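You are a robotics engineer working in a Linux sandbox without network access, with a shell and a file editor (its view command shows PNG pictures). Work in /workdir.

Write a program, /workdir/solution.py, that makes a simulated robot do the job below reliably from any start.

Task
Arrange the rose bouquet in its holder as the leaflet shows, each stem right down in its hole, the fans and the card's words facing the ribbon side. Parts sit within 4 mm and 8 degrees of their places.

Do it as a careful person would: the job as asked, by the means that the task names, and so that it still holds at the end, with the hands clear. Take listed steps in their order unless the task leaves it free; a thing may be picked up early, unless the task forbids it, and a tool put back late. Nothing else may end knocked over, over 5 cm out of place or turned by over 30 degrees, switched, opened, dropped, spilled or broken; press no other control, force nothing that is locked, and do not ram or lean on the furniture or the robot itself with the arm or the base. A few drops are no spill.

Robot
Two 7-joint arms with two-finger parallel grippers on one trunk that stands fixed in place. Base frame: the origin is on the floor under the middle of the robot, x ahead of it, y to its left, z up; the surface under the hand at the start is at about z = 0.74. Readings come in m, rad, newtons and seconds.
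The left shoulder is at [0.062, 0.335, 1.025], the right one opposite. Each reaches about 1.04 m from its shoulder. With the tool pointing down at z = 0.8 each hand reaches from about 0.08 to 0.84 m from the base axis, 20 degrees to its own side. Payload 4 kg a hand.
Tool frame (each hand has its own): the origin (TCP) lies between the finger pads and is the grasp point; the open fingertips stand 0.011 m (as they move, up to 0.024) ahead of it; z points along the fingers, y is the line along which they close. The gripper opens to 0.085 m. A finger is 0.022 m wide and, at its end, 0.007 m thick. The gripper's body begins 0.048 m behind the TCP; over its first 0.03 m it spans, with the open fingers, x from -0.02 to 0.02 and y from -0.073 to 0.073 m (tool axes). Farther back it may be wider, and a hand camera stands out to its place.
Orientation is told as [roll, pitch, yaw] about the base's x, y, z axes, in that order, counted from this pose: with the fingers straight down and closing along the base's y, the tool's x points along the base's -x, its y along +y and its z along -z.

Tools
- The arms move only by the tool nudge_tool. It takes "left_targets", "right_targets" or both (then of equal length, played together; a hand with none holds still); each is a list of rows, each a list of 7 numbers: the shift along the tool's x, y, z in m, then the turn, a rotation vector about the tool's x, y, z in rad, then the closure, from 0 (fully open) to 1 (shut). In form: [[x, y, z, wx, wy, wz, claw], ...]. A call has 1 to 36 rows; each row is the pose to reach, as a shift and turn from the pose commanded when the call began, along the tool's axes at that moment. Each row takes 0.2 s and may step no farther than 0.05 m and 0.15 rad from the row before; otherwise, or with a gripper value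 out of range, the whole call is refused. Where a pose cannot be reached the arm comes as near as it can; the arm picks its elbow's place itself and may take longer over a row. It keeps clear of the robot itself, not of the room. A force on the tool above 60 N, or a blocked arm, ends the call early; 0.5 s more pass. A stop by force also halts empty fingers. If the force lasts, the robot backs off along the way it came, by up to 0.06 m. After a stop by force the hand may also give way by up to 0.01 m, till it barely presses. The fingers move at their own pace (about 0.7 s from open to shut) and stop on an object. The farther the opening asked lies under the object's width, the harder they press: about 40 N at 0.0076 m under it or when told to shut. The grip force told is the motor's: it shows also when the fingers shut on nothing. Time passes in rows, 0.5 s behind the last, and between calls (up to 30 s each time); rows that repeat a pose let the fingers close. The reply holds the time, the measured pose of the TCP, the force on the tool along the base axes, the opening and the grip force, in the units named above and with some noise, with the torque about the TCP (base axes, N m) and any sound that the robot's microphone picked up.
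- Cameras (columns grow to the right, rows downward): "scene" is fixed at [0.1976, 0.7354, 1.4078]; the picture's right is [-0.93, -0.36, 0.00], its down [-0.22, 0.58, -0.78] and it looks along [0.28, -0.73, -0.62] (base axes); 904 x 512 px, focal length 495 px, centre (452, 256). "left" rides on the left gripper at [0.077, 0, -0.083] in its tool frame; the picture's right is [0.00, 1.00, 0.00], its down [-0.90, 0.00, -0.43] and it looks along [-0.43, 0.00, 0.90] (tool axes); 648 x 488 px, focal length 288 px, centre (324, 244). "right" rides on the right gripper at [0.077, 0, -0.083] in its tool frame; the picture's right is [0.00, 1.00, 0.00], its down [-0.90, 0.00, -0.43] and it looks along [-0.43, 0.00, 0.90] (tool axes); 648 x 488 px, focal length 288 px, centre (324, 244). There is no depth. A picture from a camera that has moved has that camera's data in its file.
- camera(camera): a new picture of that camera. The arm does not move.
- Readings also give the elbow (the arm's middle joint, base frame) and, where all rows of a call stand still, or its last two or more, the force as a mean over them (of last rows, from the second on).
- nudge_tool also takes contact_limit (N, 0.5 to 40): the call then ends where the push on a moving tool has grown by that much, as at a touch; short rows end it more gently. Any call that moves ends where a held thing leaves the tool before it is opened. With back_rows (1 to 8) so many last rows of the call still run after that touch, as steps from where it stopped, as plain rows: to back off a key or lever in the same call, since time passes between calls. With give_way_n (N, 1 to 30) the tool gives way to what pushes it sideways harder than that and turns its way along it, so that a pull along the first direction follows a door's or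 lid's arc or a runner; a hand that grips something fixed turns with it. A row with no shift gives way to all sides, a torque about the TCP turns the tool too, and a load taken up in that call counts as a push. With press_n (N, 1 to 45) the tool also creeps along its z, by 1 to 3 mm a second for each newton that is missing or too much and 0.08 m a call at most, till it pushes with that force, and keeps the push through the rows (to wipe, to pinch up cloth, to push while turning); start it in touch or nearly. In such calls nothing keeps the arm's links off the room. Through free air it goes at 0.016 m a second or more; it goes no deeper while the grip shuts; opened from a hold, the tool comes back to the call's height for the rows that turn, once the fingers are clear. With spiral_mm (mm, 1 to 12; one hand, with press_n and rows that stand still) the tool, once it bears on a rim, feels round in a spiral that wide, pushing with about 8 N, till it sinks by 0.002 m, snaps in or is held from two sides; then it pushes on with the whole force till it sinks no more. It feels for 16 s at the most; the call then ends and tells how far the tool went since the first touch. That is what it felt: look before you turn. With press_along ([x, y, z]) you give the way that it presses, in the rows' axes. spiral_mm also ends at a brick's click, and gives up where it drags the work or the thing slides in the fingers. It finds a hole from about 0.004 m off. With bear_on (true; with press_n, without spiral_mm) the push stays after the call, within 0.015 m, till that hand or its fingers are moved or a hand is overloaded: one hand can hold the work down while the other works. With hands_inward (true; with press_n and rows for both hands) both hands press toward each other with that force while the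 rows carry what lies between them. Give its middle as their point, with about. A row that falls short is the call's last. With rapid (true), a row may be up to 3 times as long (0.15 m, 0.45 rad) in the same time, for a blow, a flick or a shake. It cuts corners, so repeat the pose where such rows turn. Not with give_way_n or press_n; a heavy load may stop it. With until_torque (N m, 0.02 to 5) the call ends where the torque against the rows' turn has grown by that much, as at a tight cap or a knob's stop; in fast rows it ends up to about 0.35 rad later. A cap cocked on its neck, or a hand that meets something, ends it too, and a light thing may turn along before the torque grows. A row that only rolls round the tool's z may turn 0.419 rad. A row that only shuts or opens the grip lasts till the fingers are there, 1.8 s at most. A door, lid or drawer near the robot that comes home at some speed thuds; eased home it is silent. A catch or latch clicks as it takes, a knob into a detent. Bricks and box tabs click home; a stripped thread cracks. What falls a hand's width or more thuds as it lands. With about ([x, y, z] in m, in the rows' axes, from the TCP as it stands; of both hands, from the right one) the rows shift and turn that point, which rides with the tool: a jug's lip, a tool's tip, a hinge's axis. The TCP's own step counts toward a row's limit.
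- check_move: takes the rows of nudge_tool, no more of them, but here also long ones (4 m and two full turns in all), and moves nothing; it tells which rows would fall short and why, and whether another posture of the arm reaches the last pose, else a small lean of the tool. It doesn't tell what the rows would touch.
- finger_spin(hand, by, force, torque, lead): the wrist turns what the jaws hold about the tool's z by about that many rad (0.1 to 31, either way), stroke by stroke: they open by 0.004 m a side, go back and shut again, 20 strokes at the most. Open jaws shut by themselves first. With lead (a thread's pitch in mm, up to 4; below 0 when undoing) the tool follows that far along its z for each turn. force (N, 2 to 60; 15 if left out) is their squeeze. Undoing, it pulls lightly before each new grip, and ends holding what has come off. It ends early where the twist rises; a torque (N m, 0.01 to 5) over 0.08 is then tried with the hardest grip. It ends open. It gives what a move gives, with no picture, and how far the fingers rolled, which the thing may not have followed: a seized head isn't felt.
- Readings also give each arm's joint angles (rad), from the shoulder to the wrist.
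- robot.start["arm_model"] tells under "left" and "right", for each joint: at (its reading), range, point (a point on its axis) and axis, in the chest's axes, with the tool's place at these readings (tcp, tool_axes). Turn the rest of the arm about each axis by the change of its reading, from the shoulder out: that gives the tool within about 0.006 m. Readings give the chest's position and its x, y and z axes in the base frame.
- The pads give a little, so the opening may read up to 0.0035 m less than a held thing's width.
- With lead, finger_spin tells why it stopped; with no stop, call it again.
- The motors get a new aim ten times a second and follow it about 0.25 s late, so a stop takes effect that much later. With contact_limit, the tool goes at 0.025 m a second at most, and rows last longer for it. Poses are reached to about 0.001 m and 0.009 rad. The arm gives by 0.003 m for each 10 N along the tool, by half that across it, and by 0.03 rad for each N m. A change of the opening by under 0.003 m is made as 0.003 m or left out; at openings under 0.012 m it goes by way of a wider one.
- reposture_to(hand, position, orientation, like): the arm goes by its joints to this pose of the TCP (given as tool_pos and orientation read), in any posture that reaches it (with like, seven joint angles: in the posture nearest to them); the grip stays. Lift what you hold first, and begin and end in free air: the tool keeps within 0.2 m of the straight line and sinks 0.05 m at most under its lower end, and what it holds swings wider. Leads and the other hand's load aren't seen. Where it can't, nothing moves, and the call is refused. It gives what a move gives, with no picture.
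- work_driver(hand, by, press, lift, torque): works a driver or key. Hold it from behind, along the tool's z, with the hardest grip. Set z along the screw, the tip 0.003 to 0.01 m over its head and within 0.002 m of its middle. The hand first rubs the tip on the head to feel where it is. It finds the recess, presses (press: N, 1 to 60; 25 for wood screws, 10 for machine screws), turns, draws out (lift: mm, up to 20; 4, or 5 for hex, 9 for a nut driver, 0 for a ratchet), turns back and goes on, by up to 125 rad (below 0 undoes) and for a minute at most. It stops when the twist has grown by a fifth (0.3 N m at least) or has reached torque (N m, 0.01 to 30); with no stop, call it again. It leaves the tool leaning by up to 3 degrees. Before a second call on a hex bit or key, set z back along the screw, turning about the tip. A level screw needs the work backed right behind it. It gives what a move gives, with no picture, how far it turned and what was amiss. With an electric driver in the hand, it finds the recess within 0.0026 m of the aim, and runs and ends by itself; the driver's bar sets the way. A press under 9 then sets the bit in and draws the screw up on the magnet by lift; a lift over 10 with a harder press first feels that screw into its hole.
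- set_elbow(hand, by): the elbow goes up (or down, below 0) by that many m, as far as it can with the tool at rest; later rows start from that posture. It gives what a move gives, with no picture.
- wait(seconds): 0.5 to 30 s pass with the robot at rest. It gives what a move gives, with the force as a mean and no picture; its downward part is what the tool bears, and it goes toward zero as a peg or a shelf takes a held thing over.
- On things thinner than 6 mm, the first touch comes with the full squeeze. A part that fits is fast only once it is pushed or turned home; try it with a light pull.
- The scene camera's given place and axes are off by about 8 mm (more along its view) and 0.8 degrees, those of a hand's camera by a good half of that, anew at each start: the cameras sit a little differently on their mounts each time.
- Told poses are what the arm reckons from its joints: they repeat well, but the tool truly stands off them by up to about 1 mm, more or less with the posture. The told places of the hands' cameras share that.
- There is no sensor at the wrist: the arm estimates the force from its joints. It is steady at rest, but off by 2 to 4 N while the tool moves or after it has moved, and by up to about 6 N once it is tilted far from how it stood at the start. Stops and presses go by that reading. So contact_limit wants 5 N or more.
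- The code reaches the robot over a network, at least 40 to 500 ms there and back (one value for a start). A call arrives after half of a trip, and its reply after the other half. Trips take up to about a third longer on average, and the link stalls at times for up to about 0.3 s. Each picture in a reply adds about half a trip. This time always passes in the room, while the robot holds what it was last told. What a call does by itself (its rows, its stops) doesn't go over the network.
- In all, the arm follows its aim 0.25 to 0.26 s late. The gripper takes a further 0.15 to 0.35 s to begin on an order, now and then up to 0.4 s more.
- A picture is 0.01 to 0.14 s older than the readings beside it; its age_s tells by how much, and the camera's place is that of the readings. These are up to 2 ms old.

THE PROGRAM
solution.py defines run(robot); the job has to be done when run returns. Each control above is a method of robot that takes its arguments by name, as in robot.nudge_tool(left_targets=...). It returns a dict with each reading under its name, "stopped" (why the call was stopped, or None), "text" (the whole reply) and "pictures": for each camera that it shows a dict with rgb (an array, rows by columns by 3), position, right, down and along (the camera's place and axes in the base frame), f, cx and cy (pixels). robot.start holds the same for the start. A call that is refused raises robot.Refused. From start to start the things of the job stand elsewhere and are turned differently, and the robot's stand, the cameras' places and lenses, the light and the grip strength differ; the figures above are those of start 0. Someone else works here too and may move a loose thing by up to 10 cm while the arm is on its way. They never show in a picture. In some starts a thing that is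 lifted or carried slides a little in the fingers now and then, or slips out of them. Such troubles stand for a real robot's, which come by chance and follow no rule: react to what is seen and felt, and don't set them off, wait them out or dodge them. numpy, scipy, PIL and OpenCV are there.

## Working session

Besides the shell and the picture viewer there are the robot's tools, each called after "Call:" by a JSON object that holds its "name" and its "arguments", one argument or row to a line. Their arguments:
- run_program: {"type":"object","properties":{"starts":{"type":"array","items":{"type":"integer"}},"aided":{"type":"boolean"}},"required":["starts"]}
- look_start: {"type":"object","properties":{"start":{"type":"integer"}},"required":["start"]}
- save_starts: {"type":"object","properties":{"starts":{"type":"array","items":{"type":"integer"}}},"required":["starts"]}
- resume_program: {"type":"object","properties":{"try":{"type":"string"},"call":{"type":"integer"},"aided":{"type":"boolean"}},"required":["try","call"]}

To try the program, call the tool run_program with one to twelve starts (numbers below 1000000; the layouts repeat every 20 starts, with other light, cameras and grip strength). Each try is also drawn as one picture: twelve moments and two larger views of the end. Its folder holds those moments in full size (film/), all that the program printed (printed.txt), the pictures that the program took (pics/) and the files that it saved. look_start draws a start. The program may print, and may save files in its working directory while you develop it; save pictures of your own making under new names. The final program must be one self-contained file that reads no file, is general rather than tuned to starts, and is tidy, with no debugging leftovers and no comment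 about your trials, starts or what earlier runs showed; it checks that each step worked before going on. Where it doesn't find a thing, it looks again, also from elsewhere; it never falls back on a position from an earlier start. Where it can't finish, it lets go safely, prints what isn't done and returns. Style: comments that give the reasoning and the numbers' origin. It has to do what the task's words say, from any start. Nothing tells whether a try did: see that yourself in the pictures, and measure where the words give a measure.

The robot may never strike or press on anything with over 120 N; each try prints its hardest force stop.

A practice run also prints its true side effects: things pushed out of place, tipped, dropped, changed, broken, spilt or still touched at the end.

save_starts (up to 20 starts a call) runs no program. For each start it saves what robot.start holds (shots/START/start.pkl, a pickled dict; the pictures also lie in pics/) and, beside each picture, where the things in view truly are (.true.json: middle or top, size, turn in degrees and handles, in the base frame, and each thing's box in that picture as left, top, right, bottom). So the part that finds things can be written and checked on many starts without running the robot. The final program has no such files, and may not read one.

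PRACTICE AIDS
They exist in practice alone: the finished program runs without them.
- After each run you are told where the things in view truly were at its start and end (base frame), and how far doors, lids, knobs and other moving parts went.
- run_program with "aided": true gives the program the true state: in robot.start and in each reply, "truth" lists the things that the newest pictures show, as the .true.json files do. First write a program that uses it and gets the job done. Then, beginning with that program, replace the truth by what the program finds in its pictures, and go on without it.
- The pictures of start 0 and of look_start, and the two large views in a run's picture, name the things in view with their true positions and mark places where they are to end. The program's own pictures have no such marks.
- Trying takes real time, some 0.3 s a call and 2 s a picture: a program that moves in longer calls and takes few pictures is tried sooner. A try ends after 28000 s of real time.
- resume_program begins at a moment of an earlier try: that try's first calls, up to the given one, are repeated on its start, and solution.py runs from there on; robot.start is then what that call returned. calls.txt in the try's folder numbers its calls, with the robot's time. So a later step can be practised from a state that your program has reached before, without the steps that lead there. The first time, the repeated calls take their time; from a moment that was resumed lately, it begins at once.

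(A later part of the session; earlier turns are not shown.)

```bash
cd /workdir && cat src/a_base.py src/b_view.py src/c_arm.py
```

```text
"""Arranges the rose bouquet in its holder as the leaflet shows."""
import collections
import functools
import itertools
from dataclasses import dataclass, replace

import cv2
import numpy as np
from scipy import ndimage
from scipy.optimize import least_squares
from scipy.spatial.transform import Rotation
from scipy.stats import siegelslopes


# ----------------------------------------------------------------------------------------------
# Geometry. Lengths are in m, angles in rad; a pose is a 4 x 4 matrix in the base frame.
# ----------------------------------------------------------------------------------------------

X, Y, Z = np.eye(3)
DEG = np.pi / 180


def length(v):
    return np.sqrt(np.einsum("...i,...i->...", v, v))


def unit(v):
    v = np.asarray(v, float)
    return v / np.maximum(length(v), 1e-12)[..., None]


def heading(azimuth, slope=0.0):
    """The direction at this azimuth that rises by this slope."""
    return np.array([np.cos(azimuth) * np.cos(slope), np.sin(azimuth) * np.cos(slope), np.sin(slope)])


def sphere(count):
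    """Directions spread evenly over all sides."""
    steps = np.arange(count) + 0.5
    return heading(steps * np.pi * (3 - np.sqrt(5)), np.arcsin(1 - 2 * steps / count)).T


def turn(vectors):
    """Rotation matrices from rotation vectors."""
    vectors = np.asarray(vectors, float)
    return Rotation.from_rotvec(vectors.reshape(-1, 3)).as_matrix().reshape(vectors.shape + (3,))


def turn_vector(matrices):
    return Rotation.from_matrix(matrices).as_rotvec()


def frame(z, x=None):
    """Axes (as columns) with this z, and with x as near to the given one as can be."""
    z = unit(z)
    if x is None or length(np.cross(z, x)) < 1e-6:
        x = np.eye(3)[np.argmin(np.abs(z))]
    y = unit(np.cross(z, x))
    return np.stack([np.cross(y, z), y, z], 1)


def pose(position=(0, 0, 0), axes=np.eye(3)):
    position, axes = np.asarray(position, float), np.asarray(axes, float)
    matrix = np.zeros(np.broadcast_shapes(position.shape[:-1], axes.shape[:-2]) + (4, 4))
    matrix[..., :3, :3], matrix[..., :3, 3], matrix[..., 3, 3] = axes, position, 1
    return matrix


def spun(angle):
    """The pose that is turned by this angle about z."""
    return pose(axes=turn(np.multiply.outer(angle, Z)))


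def shifted(poses, shift):
    return pose(poses[..., :3, 3] + shift, poses[..., :3, :3])


def inverse(poses):
    return np.linalg.inv(poses)


def carry(poses, points):
    """Points given in the frame of each pose, seen from the base."""
    points = np.asarray(points, float)
    if points.ndim == 1:
        return poses[..., :3, :3] @ points + poses[..., :3, 3]
    return points @ np.swapaxes(poses[..., :3, :3], -1, -2) + poses[..., None, :3, 3]


def between(first, last, shares):
    """Poses on the straight way from one pose to another."""
    shares = np.asarray(shares, float)[:, None]
    twist = turn_vector(first[:3, :3].T @ last[:3, :3])
    return pose(first[:3, 3] + shares * (last[:3, 3] - first[:3, 3]), first[:3, :3] @ turn(shares * twist))


class Solid:
    """A box, or a cylinder about its z, that stands for a part of a thing or of the robot."""

    def __init__(self, place, half, is_round=False):
        self.place, self.half, self.is_round = place, np.asarray(half, float), is_round

    @staticmethod
    def box(x, y, z):
        low, high = np.sort(np.array([x, y, z], float), 1).T
        return Solid(pose((low + high) / 2), (high - low) / 2)

    @staticmethod
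    def rod(radius, start, end):
        start, end = (np.multiply(Z, p) if np.isscalar(p) else np.asarray(p, float) for p in (start, end))
        return Solid(pose((start + end) / 2, frame(end - start)), [radius, radius, length(end - start) / 2], True)

    def at(self, place):
        return Solid(place @ self.place, self.half, self.is_round)

    def grown(self, by):
        return Solid(self.place, np.maximum(self.half + by, 0.0005), self.is_round)

    def distance(self, points):
        """How far the points lie outside; below zero inside."""
        local = np.abs((points - self.place[:3, 3]) @ self.place[:3, :3])
        if self.is_round:
            out = np.stack([np.hypot(local[..., 0], local[..., 1]), local[..., 2]], -1) - self.half[1:]
        else:
            out = local - self.half
        return length(np.maximum(out, 0)) + np.minimum(out.max(-1), 0)

    def skin(self, spacing):
        """Points on the surface, about this far apart."""
        lines = [np.linspace(-1, 1, int(np.ceil(2 * h / spacing)) + 1) for h in self.half]
        grid = np.stack(np.meshgrid(*lines), -1).reshape(-1, 3)
        grid = grid[np.abs(grid).max(1) == 1]
        if self.is_round:
            grid[:, :2] = unit(grid[:, :2]) * np.abs(grid[:, :2]).max(1, keepdims=True)
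        return carry(self.place, grid * self.half)

    def hides(self, eye, points):
        """Whether the solid, taken as a box, lies on the sight line from the eye to each point."""
        axes = self.place[:3, :3]
        start, way = (eye - self.place[:3, 3]) @ axes, (points - eye) @ axes + 1e-12
        half = self.half * ([0.85, 0.85, 1] if self.is_round else 1)
        a, b = (-half - start) / way, (half - start) / way
        enter, leave = np.minimum(a, b).max(-1), np.maximum(a, b).min(-1)
        return (enter < leave) & (enter < 1) & (leave > 0)


def clearance(points, solids, enough=0.05):
    """The least distance from each set of points (last but one axis) to the solids, up to `enough`."""
    least = np.full(points.shape[:-2], float(enough))
    low, high = points.min(-2), points.max(-2)
    middle, radius = (low + high) / 2, length(high - low) / 2
    for solid in solids:
        near = solid.distance(middle) - radius < least
        if near.any():
            least[near] = np.minimum(least[near], solid.distance(points[near]).min(-1))
    return least


# ----------------------------------------------------------------------------------------------
# Pictures
# ----------------------------------------------------------------------------------------------

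class View:
    """A picture of a hand's camera, with the means to get from its pixels to the room and back."""

    def __init__(self, picture, arm, robot_parts):
        self.rgb, self.arm, self.robot_parts = picture["rgb"], arm, robot_parts
        self.told = pose(picture["position"], frame(picture["along"], picture["right"]))
        self.focal = float(picture["f"])
        self.middle = np.array([picture["cx"], picture["cy"]]) - 0.5    # pixel centres are whole numbers

    @property
    def place(self):
        return self.told @ self.arm.mount

    @property
    def eye(self):
        return self.place[:3, 3]

    def project(self, points):
        place, middle = self.place.astype(points.dtype), self.middle.astype(points.dtype)
        local = (points - place[:3, 3]) @ place[:3, :3]
        return local[..., :2] * (self.focal / np.maximum(local[..., 2:], 1e-3)) + middle

    def shows(self, points):
        return (np.abs(self.project(points) - self.middle) < self.middle).all(-1)

    def sees(self, point, solids):
        return self.shows(point) and not any(solid.hides(self.eye, point) for solid in self.robot_parts + solids)

    def rays(self, pixels):
        flat = (np.asarray(pixels, float) - self.middle) / self.focal
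        return unit(np.concatenate([flat, np.ones_like(flat[..., :1])], -1) @ self.place[:3, :3].T)

    def on_level(self, pixels, height):
        rays = self.rays(pixels)
        return self.eye + rays * (height - self.eye[2]) / np.minimum(rays[..., 2:], -1e-3)


# Where the hand can show in its own picture, at any opening (column, row).
OWN_HAND = np.array([[0, 350], [130, 330], [180, 283], [470, 283], [520, 330], [648, 350], [648, 488], [0, 488]])


def landmarks(view):
    """Marked points of a picture: their sight lines in the camera's frame, and their descriptions.

    They are sought in the picture as it would look from straight above, where level surfaces look
    the same in all views.
    """
    size, spacing = 640, 0.0011
    middle = view.on_level(view.middle - [0, 90], 0.76)
    corner = middle - np.array([1, 1, 0]) * size * spacing / 2
    grid = np.dstack([*np.meshgrid(np.arange(size), np.arange(size)), np.zeros((size, size))])
    pixels = view.project(corner + grid * spacing).astype(np.float32)
    free = cv2.fillPoly(np.full(view.rgb.shape[:2], 255, np.uint8), [OWN_HAND], 0)
    free = cv2.erode(cv2.remap(free, pixels, None, cv2.INTER_NEAREST), np.ones((11, 11)))
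    grey = cv2.remap(cv2.cvtColor(view.rgb, cv2.COLOR_RGB2GRAY), pixels, None, cv2.INTER_CUBIC)
    grey = (np.sqrt(grey / 255) * 255).astype(np.uint8)      # brings out what lies in the shade
    sift = cv2.SIFT_create(1500, contrastThreshold=0.012, enable_precise_upscale=True)
    spots = {spot.pt: cv2.KeyPoint(*spot.pt, spot.size, 0, 0, spot.octave) for spot in sift.detect(grey, free)}
    spots, descriptions = sift.compute(grey, list(spots.values()))
    if len(spots) < 3:
        return np.zeros((0, 3)), np.zeros((0, 128), np.float32)
    points = corner + np.array([(*spot.pt, 0) for spot in spots]) * spacing
    local = carry(inverse(view.place), points)
    return local / local[:, 2:], np.sqrt(descriptions / np.maximum(descriptions.sum(1, keepdims=True), 1))


def calibrate(arm, views):
    """Finds how the camera sits on the hand, which is told only to within some mm and half a degree.

    The mount is the one that makes the two sight lines meet for each point that shows in two
    pictures. The pictures must differ in roll and in tilt.
    """
    marks, told, focal = [landmarks(view) for view in views], np.array([view.told for view in views]), views[0].focal
    pairs = []
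    for i, k in itertools.combinations(range(len(views)), 2):
        if min(len(marks[i][0]), len(marks[k][0])) < 3:
            continue
        a, b = marks[i][0] @ told[i, :3, :3].T, marks[k][0] @ told[k, :3, :3].T
        miss = unit(np.cross(told[i, :3, 3] - told[k, :3, 3], a)) @ b.T
        gaps = np.sqrt(np.maximum(2 - 2 * marks[i][1] @ marks[k][1].T, 0))
        gaps[np.abs(miss) * focal > 15] = 2                  # the mount's error can't be more than that
        best, second = np.partition(gaps, 1, 1)[:, :2].T
        pairs += [(i, k, marks[i][0][n], marks[k][0][np.argmin(gaps[n])])
                  for n in np.flatnonzero((best < 0.7 * second) & (best < 0.45))]
    if len(pairs) < 100:
        raise Setback(f"too few points to calibrate the {arm.side} camera")
    first, second, first_rays, second_rays = map(np.array, zip(*pairs))

    def misses(mount):
        places = told @ pose(mount[:3], turn(mount[3:]))
        a = np.einsum("nij,nj->ni", places[first, :3, :3], first_rays)
        b = np.einsum("nij,nj->ni", places[second, :3, :3], second_rays)
        base = places[first, :3, 3] - places[second, :3, 3]
        across_a, across_b = np.cross(base, a), np.cross(base, b)
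        pixels = focal * (a * across_b).sum(1) / np.hypot(length(across_a), length(across_b) + 1e-9)
        return np.r_[pixels, mount / 0.02]                   # the last terms hold what the pictures leave open

    mount = np.zeros(6)
    for pixels in (4, 1, 0.35):
        mount = least_squares(misses, mount, loss="cauchy", f_scale=pixels, x_scale=0.01).x
    arm.mount = pose(mount[:3], turn(mount[3:]))


# ----------------------------------------------------------------------------------------------
# The robot: its shape, its kinematics and its moves
# ----------------------------------------------------------------------------------------------

FULL_OPENING = 0.0853
TOOL_AT_REST = np.diag([-1.0, 1.0, -1.0])          # the tool's axes at roll = pitch = yaw = 0
CAMERA_PLACE = np.array([0.077, 0.0, -0.083])      # in the tool frame, as the manual gives it
ROW_SHIFT, ROW_TURN, MOST_ROWS = 0.048, 0.145, 36  # just under what nudge_tool allows
TOUCH = 6.0                                        # N: the force reading wanders by up to 4 N in a move


class Setback(Exception):
    """A step did not work; the job looks again and has another go."""


class Surprise(Setback):
    """Things are not as they were thought to be, and the whole table has to be looked at anew."""


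def fingertip(opening):
    """How far the fingertips stand ahead of the TCP: they swing forward as they close."""
    return np.interp(opening, [0.017, 0.051, 0.068, FULL_OPENING], [0.0245, 0.021, 0.017, 0.011])


def finger_solids(opening):
    """Both fingers in the tool frame: a thin end, the thicker rest of the pad, and the knuckle."""
    tip, inner = fingertip(opening), opening / 2
    return [Solid.box((-wide, wide), (side * inner, side * (inner + thick)), (tip - back, tip - front))
            for side in (-1, 1)
            for wide, thick, front, back in ((0.011, 0.007, 0, 0.007), (0.011, 0.013, 0.007, 0.039),
                                             (0.018, 0.034, 0.039, 0.065))]


# The rest of the hand in the tool frame, measured in pictures that the other hand took of it.
HAND_SOLIDS = [
    Solid.box((-0.020, 0.020), (-0.074, 0.074), (-0.085, -0.046)),    # palm and finger links
    Solid.rod(0.040, -0.15, -0.075),                                   # motor housing
    Solid.box((-0.057, -0.03), (-0.018, 0.018), (-0.120, -0.081)),    # connector
    Solid.box((0.03, 0.100), (-0.022, 0.022), (-0.118, -0.080)),      # camera on its bracket
    Solid.box((0.03, 0.082), (-0.046, 0.046), (-0.168, -0.138)),      # module on the wrist
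    Solid.rod(0.048, -0.33, -0.15),                                    # wrist
]
HAND_SKINS = [solid.skin(0.02 if solid.half[2] > 0.05 else 0.013) for solid in HAND_SOLIDS]
LINK_RADIUS = 0.055
AMPLE_ROOM = 0.025                       # covers the corners that the arm cuts between rows
HIGH_POSTURE = [0.1, 0, 1.4, 0, 1.5]     # joints 2 to 6 with the hand drawn back, high over the table
JOINT_LEVERS = np.array([0.7, 0.7, 0.5, 0.6, 0.4, 0.4, 0.12])   # how far the hand moves per rad, at most


def finger_skins(opening):
    return [solid.skin(0.005 if solid.half[0] < 0.015 else 0.01) for solid in finger_solids(opening)]


class Arm:
    """One arm. `readings` is shared by both arms and always holds the newest reply."""

    def __init__(self, robot, side, readings):
        self.robot, self.side, self.readings = robot, side, readings
        model = robot.start["arm_model"][side]
        chest = pose(robot.start["chest position"], np.transpose(robot.start["chest axes"]))
        self.model_angles = np.array(model["at"])
        self.lowest, self.highest = np.transpose(model["range"])
        self.joint_points = carry(chest, model["point"])
        self.joint_axes = unit(model["axis"] @ chest[:3, :3].T)
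        self.model_tool = chest @ pose(model["tcp"], frame(model["tool_axes"][2], model["tool_axes"][0]))
        self.shoulder = self.joint_points[1]
        self.opening = self.width          # the opening that is asked of the fingers
        self.mount = np.eye(4)             # how the camera truly sits, against what is told
        self.cast = np.zeros(2, np.float32)   # and its colour cast
        self.load = None                   # the thing in the fingers
        self.grip = None                   # the way it was gripped
        self.hold = None                   # and its pose in the tool frame

    # ---- readings

    def read(self, name):
        return np.array(self.readings[f"{self.side}_{name}"], float)

    @property
    def tool(self):
        axes = Rotation.from_euler("xyz", self.read("orientation")).as_matrix() @ TOOL_AT_REST
        return pose(self.read("tool_pos"), axes)

    @property
    def angles(self):
        return self.read("joint angles")

    @property
    def width(self):
        return float(self.read("gripper_width"))

    # ---- kinematics

    def forward(self, angles):
        """Tool poses, joint points and joint axes for rows of joint angles."""
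        angles = np.atleast_2d(angles)
        turns = turn((angles - self.model_angles)[..., None] * self.joint_axes)
        axes, shift = np.tile(np.eye(3), (len(angles), 1, 1)), np.zeros((len(angles), 3))
        points, directions = np.empty((2, len(angles), 7, 3))
        for i in range(7):
            points[:, i], directions[:, i] = axes @ self.joint_points[i] + shift, axes @ self.joint_axes[i]
            axes = axes @ turns[:, i]
            shift = points[:, i] - axes @ self.joint_points[i]
        return pose(shift, axes) @ self.model_tool, points, directions

    def converge(self, goals, seeds, steps=24):
        """Joint angles near the seeds that reach the goals, and whether they do.

        The spare joint keeps the elbow up and the joints off their stops. The last joint is left
        free and wrapped afterwards, since it can be wound either way round.
        """
        angles = np.array(np.broadcast_to(seeds, (len(goals), 7)))
        low, high = self.lowest + 0.1, self.highest - 0.1
        for step in range(steps + 1):
            tools, points, directions = self.forward(angles)
            twist = turn_vector(goals[:, :3, :3] @ tools[:, :3, :3].transpose(0, 2, 1))
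            error = np.hstack([goals[:, :3, 3] - tools[:, :3, 3], 0.3 * twist])
            if step == steps:
                break
            swing = np.cross(directions, tools[:, None, :3, 3] - points)
            rates = np.concatenate([swing, 0.3 * directions], 2)
            ease = 0.5 * (np.maximum(low + 0.3 - angles, 0) - np.maximum(angles - high + 0.3, 0))
            ease[:, 2], ease[:, 6] = -0.3 * angles[:, 2], 0
            ease *= step < steps - 6
            rest = error - np.einsum("nji,nj->ni", rates, ease)
            normal = rates.transpose(0, 2, 1) @ rates + 1e-4 * np.eye(6)
            change = (rates @ np.linalg.solve(normal, rest[..., None]))[..., 0] + ease
            angles += change * np.minimum(1, 0.5 / (np.abs(change).max(1, keepdims=True) + 1e-9))
            angles[:, :6] = np.clip(angles[:, :6], low[:6], high[:6])
        angles[:, 6] = (angles[:, 6] + np.pi) % (2 * np.pi) - np.pi
        # An elbow that is all but straight leaves no reach in hand for corrections.
        sound = (np.abs(angles[:, [2, 4, 6]]) < [0.8, 2.1, 2.8]).all(1) & (angles[:, 3] > 0.4)
        return angles, sound & (length(error) < 0.001)

    def solve(self, goals):
        """The handiest elbow-up posture for each tool pose, and whether there is one."""
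        wrists = np.array([[0, 1.3], [1.3, 1.3], [-1.3, 1.3], [0, -0.8]])
        seeds = np.tile([0, 0.6, 0, 1.4, 0, 0, 0], (len(goals), len(wrists), 1))
        seeds[..., 4:6] = wrists
        way = carry(goals, -0.31 * Z) - self.shoulder
        seeds[..., 0] = np.sign(self.joint_axes[0, 2]) * np.arctan2(way[:, 1], way[:, 0])[:, None]
        angles, reached = self.converge(np.repeat(goals, len(wrists), 0), seeds.reshape(-1, 7))
        angles, reached = angles.reshape(seeds.shape), reached.reshape(seeds.shape[:2])
        best = np.argmin(np.abs(angles[..., 4]) + 1.5 * (angles[..., 5] < 0) + 100 * ~reached, 1)
        rows = np.arange(len(goals))
        return angles[rows, best], reached[rows, best]

    def link_points(self, angles):
        """Points along the middle of the upper arm's outer half and of the forearm."""
        points = self.forward(angles)[1]
        shares = np.linspace(0, 1, 7)[:, None]
        return np.concatenate([points[:, i, None] + shares * (points[:, k, None] - points[:, i, None])
                               for i, k in ((2, 3), (3, 5))], 1)

    def skin(self):
        """Points on the hand and on what it holds, in the tool frame."""
        load = [solid.skin(0.01) for solid in self.load.solids(self.hold)] if self.load else []
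        return np.vstack(HAND_SKINS + finger_skins(self.width) + load)

    def room(self, angles, solids):
        """The clearance between the solids and the arm with its load, for rows of joint angles."""
        hand = clearance(carry(self.forward(angles)[0], self.skin()), solids)
        return np.minimum(hand, clearance(self.link_points(angles), solids, 0.05 + LINK_RADIUS) - LINK_RADIUS)

    def raised(self, angles):
        """This posture and some above it: with the tool lifted straight, or with the arm leaned back."""
        tool = self.forward(angles)[0][0]
        ways = unit([Z, Z - tool[:3, 2], Z + 0.7 * unit(self.shoulder + 0.42 * X - tool[:3, 3])])
        lifted, reached = self.converge(shifted(tool, np.vstack([size * ways for size in (0.06, 0.13, 0.22)])), angles, 12)
        leaned = [angles + size * np.array([0, -1, 0, share, 0, 1 - share, 0]) for size, share in ((0.25, 0), (0.5, 0.5), (0.8, 0.6))]
        return np.vstack([angles, lifted[reached], np.clip(leaned, self.lowest + 0.1, self.highest - 0.1)])

    def escape(self, angles, solids):
        """Postures that lead from this one out of a tight spot, each a step toward more room and rather up than down."""
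        way, steps = [angles], 0.012 * sphere(30)
        while len(way) < 14 and self.room(way[-1][None], solids)[0] < AMPLE_ROOM:
            onward, reached = self.converge(shifted(self.forward(way[-1])[0], steps), way[-1], 5)
            if not reached.any():
                break
            way.append(onward[reached][np.argmax(self.room(onward[reached], solids) + 0.15 * steps[reached, 2])])
        return np.array(way)

    def route(self, goal, solids):
        """Postures that lead to the goal clear of the solids, or None.

        The way may go by a raised posture at either end, and by high ones in between, where the wrist
        is free to turn. It keeps ample room where it can, and less toward an end that has less.
        """
        way_out, way_in = self.escape(self.angles, solids), self.escape(goal, solids)[::-1]
        ends = np.array([way_out[-1], way_in[0]])
        end_points, end_rooms = self.forward(ends)[0][:, :3, 3], self.room(ends, solids) - 0.003
        middles = [], [np.r_[ends[:, 0].mean(), HIGH_POSTURE, ends[:, 6].mean()]], [np.r_[0, HIGH_POSTURE[:3], end[4:]] for end in ends]

        @functools.cache
        def leg(first, last):
            way = np.linspace(first, last, int(np.abs(np.subtract(last, first) * JOINT_LEVERS).max() / 0.02) + 2)[1:]
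            needs = (end_rooms + 0.2 * length(self.forward(way)[0][:, None, :3, 3] - end_points)).min(1)
            margin = AMPLE_ROOM
            for k in range(min(4, len(way))):
                if margin > 0.006:
                    rooms = self.room(way[k::4], solids)
                    margin = rooms[rooms < needs[k::4]].min(initial=margin)
            return way, margin

        options = [np.array([ends[0], first, *middle, last, ends[1]])
                   for first, middle, last in itertools.product(self.raised(ends[0]), middles, self.raised(ends[1]))]
        best, best_margin = None, 0.006
        for corners in sorted(options, key=lambda corners: length(np.diff(corners, axis=0) * JOINT_LEVERS).sum()):
            legs = list(itertools.pairwise(map(tuple, corners)))
            if all(leg(*pair)[1] > best_margin + 0.002 for pair in [legs[0], legs[-1]] + legs[1:-1]):
                best = np.vstack([way_out] + [leg(*pair)[0] for pair in legs] + [way_in])
                best_margin = min(leg(*pair)[1] for pair in legs)
                if best_margin > 0.02:
                    break
        return best

    def solids(self):
        """The arm as it stands, for the other arm to keep clear of."""
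        tool, points = self.tool, self.forward(self.angles)[1][0]
        parts = [solid.at(tool) for solid in HAND_SOLIDS + finger_solids(self.width)]
        parts += [Solid.rod(LINK_RADIUS, points[i], points[k]) for i, k in ((1, 3), (3, 5))]
        parts += [Solid(pose(points[i]), [LINK_RADIUS] * 3, True) for i in (3, 5)]
        return parts + (self.load.solids(tool @ self.hold) if self.load else [])

    # ---- moves

    def call(self, name, **arguments):
        """Makes a call, keeps its readings and returns why it was stopped, if it was."""
        try:
            self.readings.update(getattr(self.robot, name)(**arguments))
        except self.robot.Refused as refusal:
            raise Setback(f"the {self.side} arm refused a move: {refusal}") from refusal
        return self.readings["stopped"]

    def rows(self, tools):
        steps = inverse(self.tool) @ tools
        claw = np.full(len(steps), np.clip(1 - self.opening / FULL_OPENING, 0, 1))
        return np.column_stack([steps[:, :3, 3], turn_vector(steps[:, :3, :3]), claw]).tolist()

    def nudge(self, tools, **options):
        return self.call("nudge_tool", **{f"{self.side}_targets": self.rows(tools)}, **options)

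    def glide(self, goal, stride=ROW_SHIFT, **options):
        """Moves the tool straight to a pose near by. Returns why it was stopped, if it was."""
        step = inverse(self.tool) @ goal
        count = max(length(step[:3, 3]) / stride, length(turn_vector(step[:3, :3])) / ROW_TURN)
        count = int(min(count + 1, MOST_ROWS - 1))
        return self.nudge(between(self.tool, goal, np.minimum(np.arange(1, count + 2) / count, 1)), **options)

    def set_opening(self, opening):
        """Foam that gives under the fingers may end the call early, as if it had left them."""
        self.opening = opening
        if self.nudge(np.array([self.tool] * 3)):
            self.nudge(np.array([self.tool] * 3))

    def holds_something(self):
        """Empty fingers shut to nothing, and without force while they are on their way. The reading is
        noisy by 0.5 mm, and the card only 2 mm thick."""
        for _ in range(4):
            if self.width > 0.0012 and self.read("grasp_force") > 5:
                return True
            self.call("wait", seconds=0.5)
        return False

    def keeps_to(self, way, solids):
        """Whether the arm will stay near each of these postures when it is told only their tool poses.
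        It then moves its joints as little as it can, which may take its elbow far from the plan."""
        own = [self.angles]
        for tool in self.forward(way)[0]:
            own.append(self.converge(tool[None], own[-1], 3)[0][0])
        own = np.array(own[1:])
        own_room, room = (clearance(self.link_points(angles), solids, LINK_RADIUS + AMPLE_ROOM) for angles in (own, way))
        return (np.abs(own - way)[:, :6].max(1) < 0.55) & (own_room > room - 0.01)

    def follow(self, postures, solids):
        """Takes the tool along the way that the joints would take it through these postures, and sets the
        elbow right where it strays."""
        tools = self.forward(postures)[0]
        steps = inverse(tools[:-1]) @ tools[1:]
        turns = length(turn_vector(steps[:, :3, :3]))
        effort = np.cumsum(np.r_[0, np.maximum(length(steps[:, :3, 3]) / ROW_SHIFT, turns / ROW_TURN) + 1e-9])
        marks = np.linspace(0, effort[-1], int(effort[-1] * 1.1) + 2)[1:]
        way = np.column_stack([np.interp(marks, effort, column) for column in postures.T])
        while len(way):
            tools, kept = self.forward(way[:MOST_ROWS - 1])[0], self.keeps_to(way[:MOST_ROWS - 1], solids)
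            # Rows are rotation vectors from the call's first pose. Far from it they step wider
            # than the tool turns, and a new call has to begin.
            rows = np.vstack([np.zeros(7), self.rows(tools)])
            fits = (length(np.diff(rows[:, 3:6], axis=0)) < 0.149) & (length(rows[1:, 3:6]) < 2.6)
            count = max(1, int(np.argmin(np.r_[fits & kept, False])))
            check = self.robot.check_move(**{f"{self.side}_targets": self.rows(tools[:count])})
            if check.get(f"{self.side} hand would fall short"):
                count = min(count, 6)      # by its joints the arm would cut the corners of a longer way
                stopped = self.reposture(way[count - 1])
            else:
                stopped = self.nudge(tools[list(range(count)) + [count - 1] * (count == len(way))])
                if not stopped and (not kept[:count + 1].all() or np.abs(self.angles - way[count - 1]).max() > 0.6):
                    stopped = self.reposture(way[count - 1])
            if stopped:
                raise Surprise(f"the {self.side} arm was stopped on its way: {stopped}")
            way = way[count:]

    def reposture(self, angles):
        goal = self.forward(angles)[0][0]
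        orientation = Rotation.from_matrix(goal[:3, :3] @ TOOL_AT_REST).as_euler("xyz")
        return self.call("reposture_to", hand=self.side, position=goal[:3, 3].tolist(),
                         orientation=orientation.tolist(), like=np.asarray(angles).tolist())
```

```bash
cd /workdir && cat src/d_things.py
```

```text
# ----------------------------------------------------------------------------------------------
# The things of the job. Their sizes were measured in close pictures from the hands' cameras.
# ----------------------------------------------------------------------------------------------

TABLE, BOARD = 0.740, 0.748          # the table's top, and that of the boards that the parts come on


def lattice(x, y, z):
    return np.stack(np.meshgrid(x, y, z, indexing="ij"), -1).reshape(-1, 3)


def sleeve(radius, low, high, rings, around=6):
    """Points that wind round the z axis."""
    angles = np.arange(rings * around) * (2 * np.pi / around + 0.1)
    return np.column_stack([radius * np.cos(angles), radius * np.sin(angles), np.linspace(low, high, len(angles))])


def outline(corners, spacing):
    """Points along the closed line through these corners."""
    corners = np.asarray(corners, float)
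    return np.vstack([np.linspace(a, b, int(length(b - a) / spacing) + 1, endpoint=False)
                      for a, b in zip(corners, np.roll(corners, -1, 0))])


@dataclass(eq=False)
class Grip:
    """A way to hold a part."""
    place: np.ndarray      # the tool's pose in the part's frame
    width: float           # the part's width there
    cost: float
    final: bool            # whether the part can be set into the holder with it

    @property
    def opening(self):
        """5 mm to spare on each side covers the error of a close look."""
        return np.clip(self.width + 0.010, 0.016, FULL_OPENING)

    @property
    def release(self):
        """Fingers that let go are centred on the part and need less room."""
        return np.clip(self.width + 0.006, 0.013, FULL_OPENING)


def grips(height, width, slants, reaches, final, flips=(0,), cost=0.0):
    """Grips across the part's y at a point of its z. The tool comes from above, slanted about that y
    by so many degrees, and the fingertips reach so far past the point; the first reach is the best."""
    found = []
    for slant, (rank, reach), flip in itertools.product(slants, enumerate(reaches), flips):
        axes = turn(flip * Z) @ turn(slant * DEG * Y) @ TOOL_AT_REST
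        place = pose(height * Z + axes[:, 2] * (reach - fingertip(width)), axes)
        found.append(Grip(place, width, cost + 0.4 * rank + final * abs(slant) / 50, final))
    return found


def stick_grips(height, slants):
    """For the card or a fan that has fallen. A corner of each pad goes down beside the stick at this height,
    as far past it as the ground allows. Only a hand that slants toward the top can stand it up."""
    found = []
    for slant in both_ways(*slants):
        rise, run = np.sin(abs(slant) * DEG), np.cos(slant * DEG)
        for rank, past in enumerate((0.007, 0.005, 0.003)):
            reach = (past - 0.011 * abs(run)) / rise
            found += grips(height + reach * run - 0.011 * rise * np.sign(run), STEM, [slant], [reach], False, (np.pi / 2, -np.pi / 2), 0.6 * rank)
    return found


def sheet_grips(heights, asides, width):
    """By the faces, from above, at each height with its slants. The first height is the best: the deeper the
    grip, the farther the sheet can slide before it is lost. Off its middle the fingers may get past a sprig."""
    return [replace(grip, place=shifted(grip.place, aside * X)) for rank, (height, slants) in enumerate(heights.items())
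            for aside in asides for grip in grips(height, width, both_ways(*slants), (0.011,), True, (0, np.pi), 0.8 * rank + 40 * abs(aside))]


def both_ways(*slants):
    return sorted({sign * slant for slant in slants for sign in (-1, 1)})


@dataclass(eq=False)
class Bed:
    """A way to put a part down on a spot of the table whose x points at the shoulder."""
    release: np.ndarray    # its pose when the fingers open
    rest: np.ndarray       # and when it has settled
    cost: float


@dataclass(eq=False)
class Mark:
    """Points of a thing that have a colour; with a weight below zero, points that don't have it."""
    colour: str
    weight: float
    points: np.ndarray
    flat: bool = False     # they lie on a sheet across the thing's y


@dataclass(eq=False)
class Kind:
    """A sort of thing, in its own frame."""
    name: str
    solids: list           # the room that it takes
    marks: list            # its looks
    colours: set           # all the colours that it may show
    middle: np.ndarray     # the point that a fit turns it about
    grips: list = ()
    turns: tuple = (0,)    # the turns about its z that leave it the same
    size: float = 0.0      # its length along z
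    bare: float = 0.0      # how much of that is bare stem
    beds: list = ()
    sure: float = 0.35     # the score that tells it from what only looks like it
    mouths: list = ()      # of a board: the holes in which a part can be stood


@dataclass(eq=False)
class Thing:
    kind: Kind
    place: np.ndarray
    score: float = 1.0     # how well the last pictures of it agreed, from -1 to 1
    standing: bool = False  # whether its stem is in a hole
    laid: int = 0          # how often the robot has laid it down

    @property
    def middle(self):
        return carry(self.place, self.kind.middle)

    @property
    def certain(self):
        return self.score > self.kind.sure

    @property
    def axis(self):
        return self.place[:3, 2]

    def solids(self, place=None):
        return [solid.at(self.place if place is None else place) for solid in self.kind.solids]


# Whatever has a stem has its origin at the stem's tip and its z along the stem. The card and the
# fans face along their -y.
ALL_ROUND = tuple(np.arange(24) * 15 * DEG)
STEM = 0.0047


def flower_beds(size, thickness, lying):
    """For a flower that lies with its axis so many degrees off the upright. The wrist comes at it best
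    if its head points 70 degrees beside the shoulder. Where the hand is in the way, one end is set
    down and the other falls."""
    def on_table(tilt):
        axes = turn(tilt * DEG * Y)
        lowest = min(-STEM / 2, 0.8 * size * axes[2, 2] - thickness / 2 * axes[0, 2], size * axes[2, 2] - thickness / 3)
        return pose([-size / 2, 0, -lowest], axes)

    return [Bed(spun(aside * DEG) @ on_table(lying + off), spun(aside * DEG) @ on_table(lying), abs(abs(aside) - 70) / 60 + abs(off) / 15)
            for aside in both_ways(20, 45, 70, 95) for off in (0, -20, -45, 20)]


def rose(colour):
    head = np.vstack([sleeve(radius, s, s, 1, 9) @ turn(100 * s * Z) for s, radius in
                      ((0.080, 0.011), (0.086, 0.0155), (0.093, 0.0175), (0.100, 0.018), (0.106, 0.0145), (0.094, 0.007))])
    return Kind(f"{colour} rose",
                [Solid.rod(0.0025, 0, 0.047), Solid.rod(0.015, 0.047, 0.076), Solid.rod(0.0205, 0.076, 0.108)],
                [Mark(colour, 1, head), Mark("green", 1, sleeve(0, 0.003, 0.05, 3)), Mark("green", 0.5, sleeve(0.006, 0.054, 0.070, 2)),
                 Mark("green", 0.3, sleeve(0, 0.002, 0.009, 1, 3)), Mark("green", -0.3, sleeve(0, -0.010, -0.003, 1, 3))],
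                {colour, "crimson", "green", "sage"}, 0.094 * Z, turns=ALL_ROUND, size=0.108, bare=0.045,
                beds=flower_beds(0.108, 0.041, 80),
                grips=grips(0.094, 0.041, both_ways(0, 15, 30, 40, 50, 60), (0.014, 0.009, 0.004), True)
                + grips(0.094, 0.041, both_ways(75, 90, 110, 130), (0.012, 0.007), False)
                + grips(0.030, STEM, both_ways(90, 103), (0.006, 0.004), False, cost=0.5)
                + grips(0.022, STEM, both_ways(60, 77, 120, 135, 150), (0.005, 0.001), False, cost=0.5))


RED, PINK, WHITE = ROSES = rose("red"), rose("pink"), rose("white")

EUCALYPTUS = Kind("eucalyptus sprig", [Solid.rod(0.0025, 0, 0.064), Solid.rod(0.015, 0.064, 0.158)],
                  [Mark("green", 1, sleeve(0, 0.04, 0.153, 6)), Mark("green", 0.5, sleeve(0, 0.003, 0.04, 2)),
                   Mark("sage", 1, sleeve(0.005, 0.066, 0.154, 8)), Mark("green", -0.3, sleeve(0.011, 0.005, 0.055, 3)),
                   Mark("green", -0.2, np.outer([-0.010, -0.007, -0.004, 0.163, 0.166, 0.169], Z))],
                  {"green", "sage"}, 0.110 * Z, turns=ALL_ROUND, size=0.158, bare=0.064,
                  beds=flower_beds(0.158, 0.030, 92),
                  # Its round leaves hold well only in pads that run along them, so it is rather taken by the stem.
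                  grips=grips(0.136, 0.029, [0], (0.011,), True)
                  + grips(0.045, STEM, both_ways(62, 70, 78), (0.006,), True, cost=-0.4)
                  + grips(0.035, STEM, both_ways(45, 53), (0.005,), True, cost=0.5)
                  + grips(0.136, 0.031, both_ways(15), (0.011,), True, cost=1)
                  + grips(0.136, 0.033, both_ways(30, 45, 60), (0.011,), True, cost=6)
                  + [grip for height in (0.02, 0.045) for grip in grips(height, STEM, both_ways(65, 90, 115), (0.006, 0.003), False, cost=0.3)]
                  + [grip for height in (0.085, 0.11, 0.13) for grip in grips(height, 0.034, both_ways(65, 90, 115), (0.012, 0.008), False, cost=2.5)])

# The card and the fans can be laid flat only when they are held by the stick. Else, as a last resort,
# they are let go with their tips on the table.
SHEET_BEDS = [Bed(place, place, abs(abs(aside) - 60) / 60) for aside in both_ways(0, 30, 60, 90) for face in (-90, 90)
              for place in [spun(aside * DEG) @ pose([-0.085, 0, 0.003], turn(90 * DEG * Y)) @ spun(face * DEG)]]
SHEET_BEDS += [Bed(spun(aside), spun(aside), 8) for aside in np.arange(4) * np.pi / 2]

# The card is blank between its words and the line that frames them.
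CARD_MARGIN = [[x, 0, z] for x, z in ((-0.0225, 0.1255), (0.0225, 0.1255), (0.0225, 0.1545), (-0.0225, 0.1545))]
CARD = Kind("card", [Solid.rod(0.0025, 0, 0.12), Solid.box((-0.028, 0.028), (-0.002, 0.002), (0.12, 0.16))],
            [Mark("white", 1, outline(CARD_MARGIN, 0.005), True), Mark("gold", 0.5, sleeve(0, 0.025, 0.115, 3)),
             Mark("gold", -0.5, lattice([-0.007, 0.007], 0, np.linspace(0.025, 0.11, 9)))],
            {"white", "gold", "pink", "crimson"}, 0.14 * Z, size=0.160, bare=0.12, beds=SHEET_BEDS,
            grips=sheet_grips({0.138: (0, 15, 30, 45), 0.147: (0, 15, 30, 45, 60)}, [0], 0.002)
            + stick_grips(0.05, (50, 60, 68, 85, 110)) + stick_grips(0.1, (50, 68, 85, 110, 130)))


def fan_points(radii, angles, out=0.0):
    """Points on the fan's leaf, which spreads from 45 mm up its stick; each is shifted so far outward."""
    radii, angles = (grid.ravel() for grid in np.meshgrid(radii, np.multiply(angles, DEG)))
    return np.column_stack([radii * np.sin(angles) + out * np.sign(angles), 0 * radii, 0.045 + radii * np.cos(angles)])


# Its pale stick is hard to tell from the table, so the edges of the leaf have to show where that is.
FAN = Kind("fan", [Solid.rod(0.0025, 0, 0.05)] + [Solid.box((-half, half), (-0.004, 0.004), z) for half, z in
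                                                  ((0.018, (0.045, 0.085)), (0.038, (0.085, 0.13)), (0.062, (0.13, 0.195)))],
           [Mark("crimson", 1, fan_points(np.linspace(0.015, 0.13, 8), [-20, -10, 0, 10, 20]), True),
            Mark("gold", 0.7, fan_points([0.145], np.linspace(-22, 22, 15)), True)]
           + [Mark("crimson", -0.7 * side, fan_points(np.linspace(0.003, 0.13, 10), [-24, 24], 0.002 * side), True) for side in (-1, 1)]
           + [Mark("crimson", 0.15 * side, sleeve(0, 0.045 + 0.002 * side, 0.045 + 0.008 * side, 1, 3)) for side in (-1, 1)],
           {"crimson", "gold", "red", "pink"}, 0.13 * Z, size=0.195, bare=0.045, sure=0.6, beds=SHEET_BEDS,
           grips=sheet_grips({0.149: (0, 15), 0.161: (0, 15, 30), 0.174: (0, 15, 30, 45)}, both_ways(0, 0.015), 0.004)
           + stick_grips(0.041, (50, 60, 68, 85)) + stick_grips(0.018, (110, 130)))
SHEETS = CARD, FAN


def strip(name, height):
    """A foam strip: its origin is in the middle of its top, its x along it.

    To set it in, the fingers take only its top 14 mm, since the strip in the next bay is no more than
    20 mm lower. One that has toppled is taken by another face and stood on its end, where the
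    fingers can get at its top.
    """
    middle, half = -height / 2 * Z, np.array([0.104, 0.022, height / 2])
    section = lattice(0, [-0.02, 0.02], [-0.002, 0.002 - height])
    edges = [np.linspace(-0.102 * X, 0.102 * X, 18) + corner for corner in section]
    edges += [outline(section[[0, 1, 3, 2]], 0.012) + end * X for end in (-0.102, 0.102)]
    found = []
    for quarter, slant, along in itertools.product(range(4), both_ways(0, 15, 30, 45, 60), both_ways(0, 0.02, 0.04, 0.06, 0.085)):
        if slant * along > 0 if abs(slant) >= 45 else quarter == 0:     # a hand that slants far leans outward
            face = pose(middle + along * X, turn(quarter * np.pi / 2 * X))
            depths = np.array([0.022] if quarter else [0.014, 0.011])
            reaches = (depths - 0.011 * np.sin(abs(slant) * DEG)) / np.cos(slant * DEG)
            for grip in grips(half[2 - quarter % 2], 2 * half[1 + quarter % 2], [slant], reaches, quarter == 0):
                cost = 15 * abs(along) if grip.final else 2 + 15 * abs(abs(along) - 0.06)
                found.append(replace(grip, place=face @ grip.place, cost=grip.cost + cost))
    upright = [(spun(yaw * DEG) @ pose(height * Z), 0) for yaw in range(0, 180, 30)]
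    on_end = [(spun(aside * DEG) @ pose(0.104 * Z - middle[2] * X, turn(90 * DEG * Y)), 1.5) for aside in both_ways(0, 35, 70, 105)]
    return Kind(name, [Solid(pose(middle), half)], [Mark("green", 1, np.vstack(edges))], {"green", "sage"}, 0 * Z,
                turns=(0, np.pi), size=height, sure=0.6, grips=found,
                beds=[Bed(place, place, cost) for place, cost in upright + on_end])


LOW, MEDIUM, TALL = STRIPS = strip("low strip", 0.044), strip("medium strip", 0.064), strip("tall strip", 0.084)
STRIP_HOLES = {LOW: [-0.052, 0, 0.052], MEDIUM: [-0.078, -0.026, 0.026, 0.078], TALL: [-0.090, -0.046, 0, 0.046, 0.090]}

# The holder's origin is on the table under its middle; the ribbon is on its -y side. Its sides
# slope up from the low front to the high back, behind which the fans' sockets stand.
HOLDER_FLOOR = 0.006
BAYS = {LOW: -0.057, MEDIUM: -0.008, TALL: 0.041}
STRIP_DEPTHS = {LOW: 0.037, MEDIUM: 0.050, TALL: 0.064}      # how far the rim rises beside each bay
SOCKETS = np.array([[-0.066, 0.075, 0.070], [0.066, 0.075, 0.070]])


def holder_rim(out, down=0.0):
    """Points this far outside the inner edge of the holder's gold rim."""
    x, front, back = 0.1045 + out, -0.0792 - out, 0.0632 + out
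    return outline([[-x, front, 0.0305], [x, front, 0.0305], [x, back, 0.0685], [-x, back, 0.0685]], 0.012) - down * Z


HOLDER = Kind("holder",
              [Solid.box((-0.1085, 0.1085), y, (0, top)) for y, top in (((-0.088, -0.079), 0.032), ((0.063, 0.068), 0.070))]
              + [Solid.box((side * 0.1045, side * 0.1085), y, (0, top)) for side in (-1, 1) for y, top in
                 (((-0.080, -0.033), 0.043), ((-0.033, 0.016), 0.056), ((0.016, 0.064), 0.069))]
              + [Solid.rod(0.008, socket * [1, 1, 0.3], socket) for socket in SOCKETS]
              + [Solid.box((-0.1085, 0.1085), (-0.08, 0.064), (0, HOLDER_FLOOR))],
              [Mark("crimson", 1, holder_rim(-0.0014)), Mark("crimson", -1, holder_rim(0.0014)), Mark("gold", 0.4, holder_rim(0.0018)),
               Mark("crimson", 0.4, holder_rim(-0.003, 0.012)), Mark("crimson", -0.3, holder_rim(0.008, -0.003)),
               Mark("gold", 0.1, np.vstack([sleeve(0.0055, 0, 0, 1) + socket for socket in SOCKETS]))],
              {"crimson", "gold", "red", "pink", "white"}, 0.04 * Z)

def board(name, blocks, mouths, marks):
    """One of the two loose, dark boards that the parts come on. Its origin is on the table under its middle.
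    A stem goes through one of its blocks and stands on the board itself."""
    top = BOARD - TABLE
    rims = [Mark("pine", np.sign(out), outline(lattice([-0.15 - out, 0.15 + out], [-0.12 - out, 0.12 + out], top)[[0, 1, 3, 2]], 0.03))
            for out in (-0.004, 0.007)]
    return Kind(name, blocks + [Solid.box((-0.15, 0.15), (-0.12, 0.12), (0, top))], marks + rims, set(), 0 * Z, mouths=mouths)


RAIL_X = np.array([-0.11625, -0.03875, 0.03875, 0.11625])
RACK = board("rack", [Solid.box((x - 0.012, x + 0.012), (-0.09, 0.09), (0, 0.030)) for x in RAIL_X], lattice(RAIL_X, [-0.078, 0, 0.078], 0.030),
             [Mark("pine", 1.5, lattice(np.add.outer(RAIL_X, [-0.009, 0.009]).ravel(), np.linspace(-0.087, 0.087, 9), 0.030)),
              Mark("pine", -1.5, lattice(np.linspace(-0.0775, 0.0775, 3), np.linspace(-0.1, 0.1, 7), 0.008)),
              Mark("pine", 0.5, lattice(RAIL_X, [-0.086, 0.086], 0.030)), Mark("pine", -0.5, lattice(RAIL_X, [-0.098, 0.098], 0.030))])

# The other board bears the foam strips, and a stand for each fan.
STANDS = np.array([[0.095, 0.053, 0.037], [0.132, -0.052, 0.037]])
TRAY = board("fans' stand", [Solid.box((x - 0.013, x + 0.013), (y - 0.013, y + 0.013), (0, top)) for x, y, top in STANDS], STANDS,
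             [Mark("pine", 0.3, np.vstack([sleeve(0.008, 0, 0, 1) + mouth for mouth in STANDS]))])

# The leaflet's origin is in the middle of its lower edge; it leans back along its x by 30 degrees.
LEAFLET_FACE = pose(axes=turn(30 * DEG * Y))
LEAFLET = Kind("leaflet", [Solid.box((0, 0.004), (-0.212, 0.212), (0, 0.307)).at(LEAFLET_FACE),
                           Solid.box((0, 0.197), (-0.212, 0.212), (0, 0.004))],
               [Mark("wood", sign, carry(LEAFLET_FACE, points)) for sign, gap in ((-1, -0.004), (1, 0.005)) for points in
                (lattice(0, np.linspace(-0.2, 0.2, 20), 0) - gap * np.array([0.5, 0, 0.9]),
                 lattice(0, [-0.21 - gap, 0.21 + gap], np.linspace(0.005, 0.15, 10)))],
               {"white", "green", "sage", "red", "pink", "crimson", "gold"}, 0 * Z)
# Its lowest row of panels, against which parts may lean, is blank but for two pictures.
LEAFLET_PRINT = [Solid.box((0, 0.001), y, z).at(LEAFLET_FACE) for y, z in
                 (((-0.212, 0.212), (0.098, 0.307)), ((0.066, 0.139), (0.012, 0.092)), ((-0.149, -0.053), (0.012, 0.084)))]

# The table's origin is its near right corner. Walls stand behind it and on its right; from a hand's
# height up they are taken as 30 mm nearer, for the sake of the arm's bulging joints. Its top is taken
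# to go on beyond its free edges, so that no hand gets under it.
TABLE_DEPTH, TABLE_WIDTH = 0.825, 1.55
WALLS = [wall for nearer, up in ((0, -0.2), (0.03, 0.11)) for wall in
         (Solid.box((TABLE_DEPTH - nearer, 1.5), (-1, 2), (up, 2)), Solid.box((-1, 1.5), (-1, 0.01 + nearer), (up, 2)))]
TABLE_TOP = Kind("table", [Solid.box((-0.2, TABLE_DEPTH), (0, TABLE_WIDTH + 0.2), (-0.2, 0))] + WALLS,
                 [Mark("wood", np.sign(inside), points) for inside in (0.008, -0.008) for points in
                  (lattice(inside, np.linspace(0.05, 1.2, 20), 0), lattice(np.linspace(0.05, 0.6, 20), inside, 0))],
                 set(), 0.6 * Y)


# ----------------------------------------------------------------------------------------------
# The leaflet's arrangement
# ----------------------------------------------------------------------------------------------

@dataclass(eq=False)
class Slot:
    """The place of one part in the holder."""
    step: int
    name: str
    kind: Kind
    mouth: np.ndarray      # in the holder's frame: a hole's mouth, or the middle of a strip's top
    depth: float = 0.0     # of the hole
    foam: "Slot" = None    # the slot of the strip that the hole is in
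    part: Thing = None
    board: Thing = None    # for a hole that only stands a part up for a while: the board that it is in, whose frame then counts


FOAM_DEPTH, SOCKET_DEPTH = 0.036, 0.035      # as felt with a stem


def arrangement():
    """The slots in the leaflet's order. Within its step for the back row the roses come first: the
    hand could not reach down to them beside the taller sprigs."""
    tops = {kind: np.array([0, BAYS[kind], HOLDER_FLOOR + kind.size]) for kind in STRIPS}
    slots = [Slot(step, kind.name, kind, tops[kind]) for step, kind in enumerate(STRIPS)]
    rows = {LOW: ("front", [(3, PINK), (3, WHITE), (3, PINK)]),
            MEDIUM: ("middle", [(4, RED), (4, WHITE), (4, WHITE), (4, RED)]),
            TALL: ("back", [(6, EUCALYPTUS), (5, RED), (7, CARD), (5, RED), (6, EUCALYPTUS)])}
    for foam, (row, parts) in rows.items():
        for number, (x, (step, kind)) in enumerate(zip(STRIP_HOLES[foam], parts), 1):
            slots.append(Slot(step, f"{kind.name} in hole {number} of the {row} row", kind, tops[foam] + x * X,
                              FOAM_DEPTH, slots[STRIPS.index(foam)]))
    slots += [Slot(8, f"fan in socket {number}", FAN, socket, SOCKET_DEPTH) for number, socket in enumerate(SOCKETS, 1)]
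    return sorted(slots, key=lambda slot: slot.step)
```

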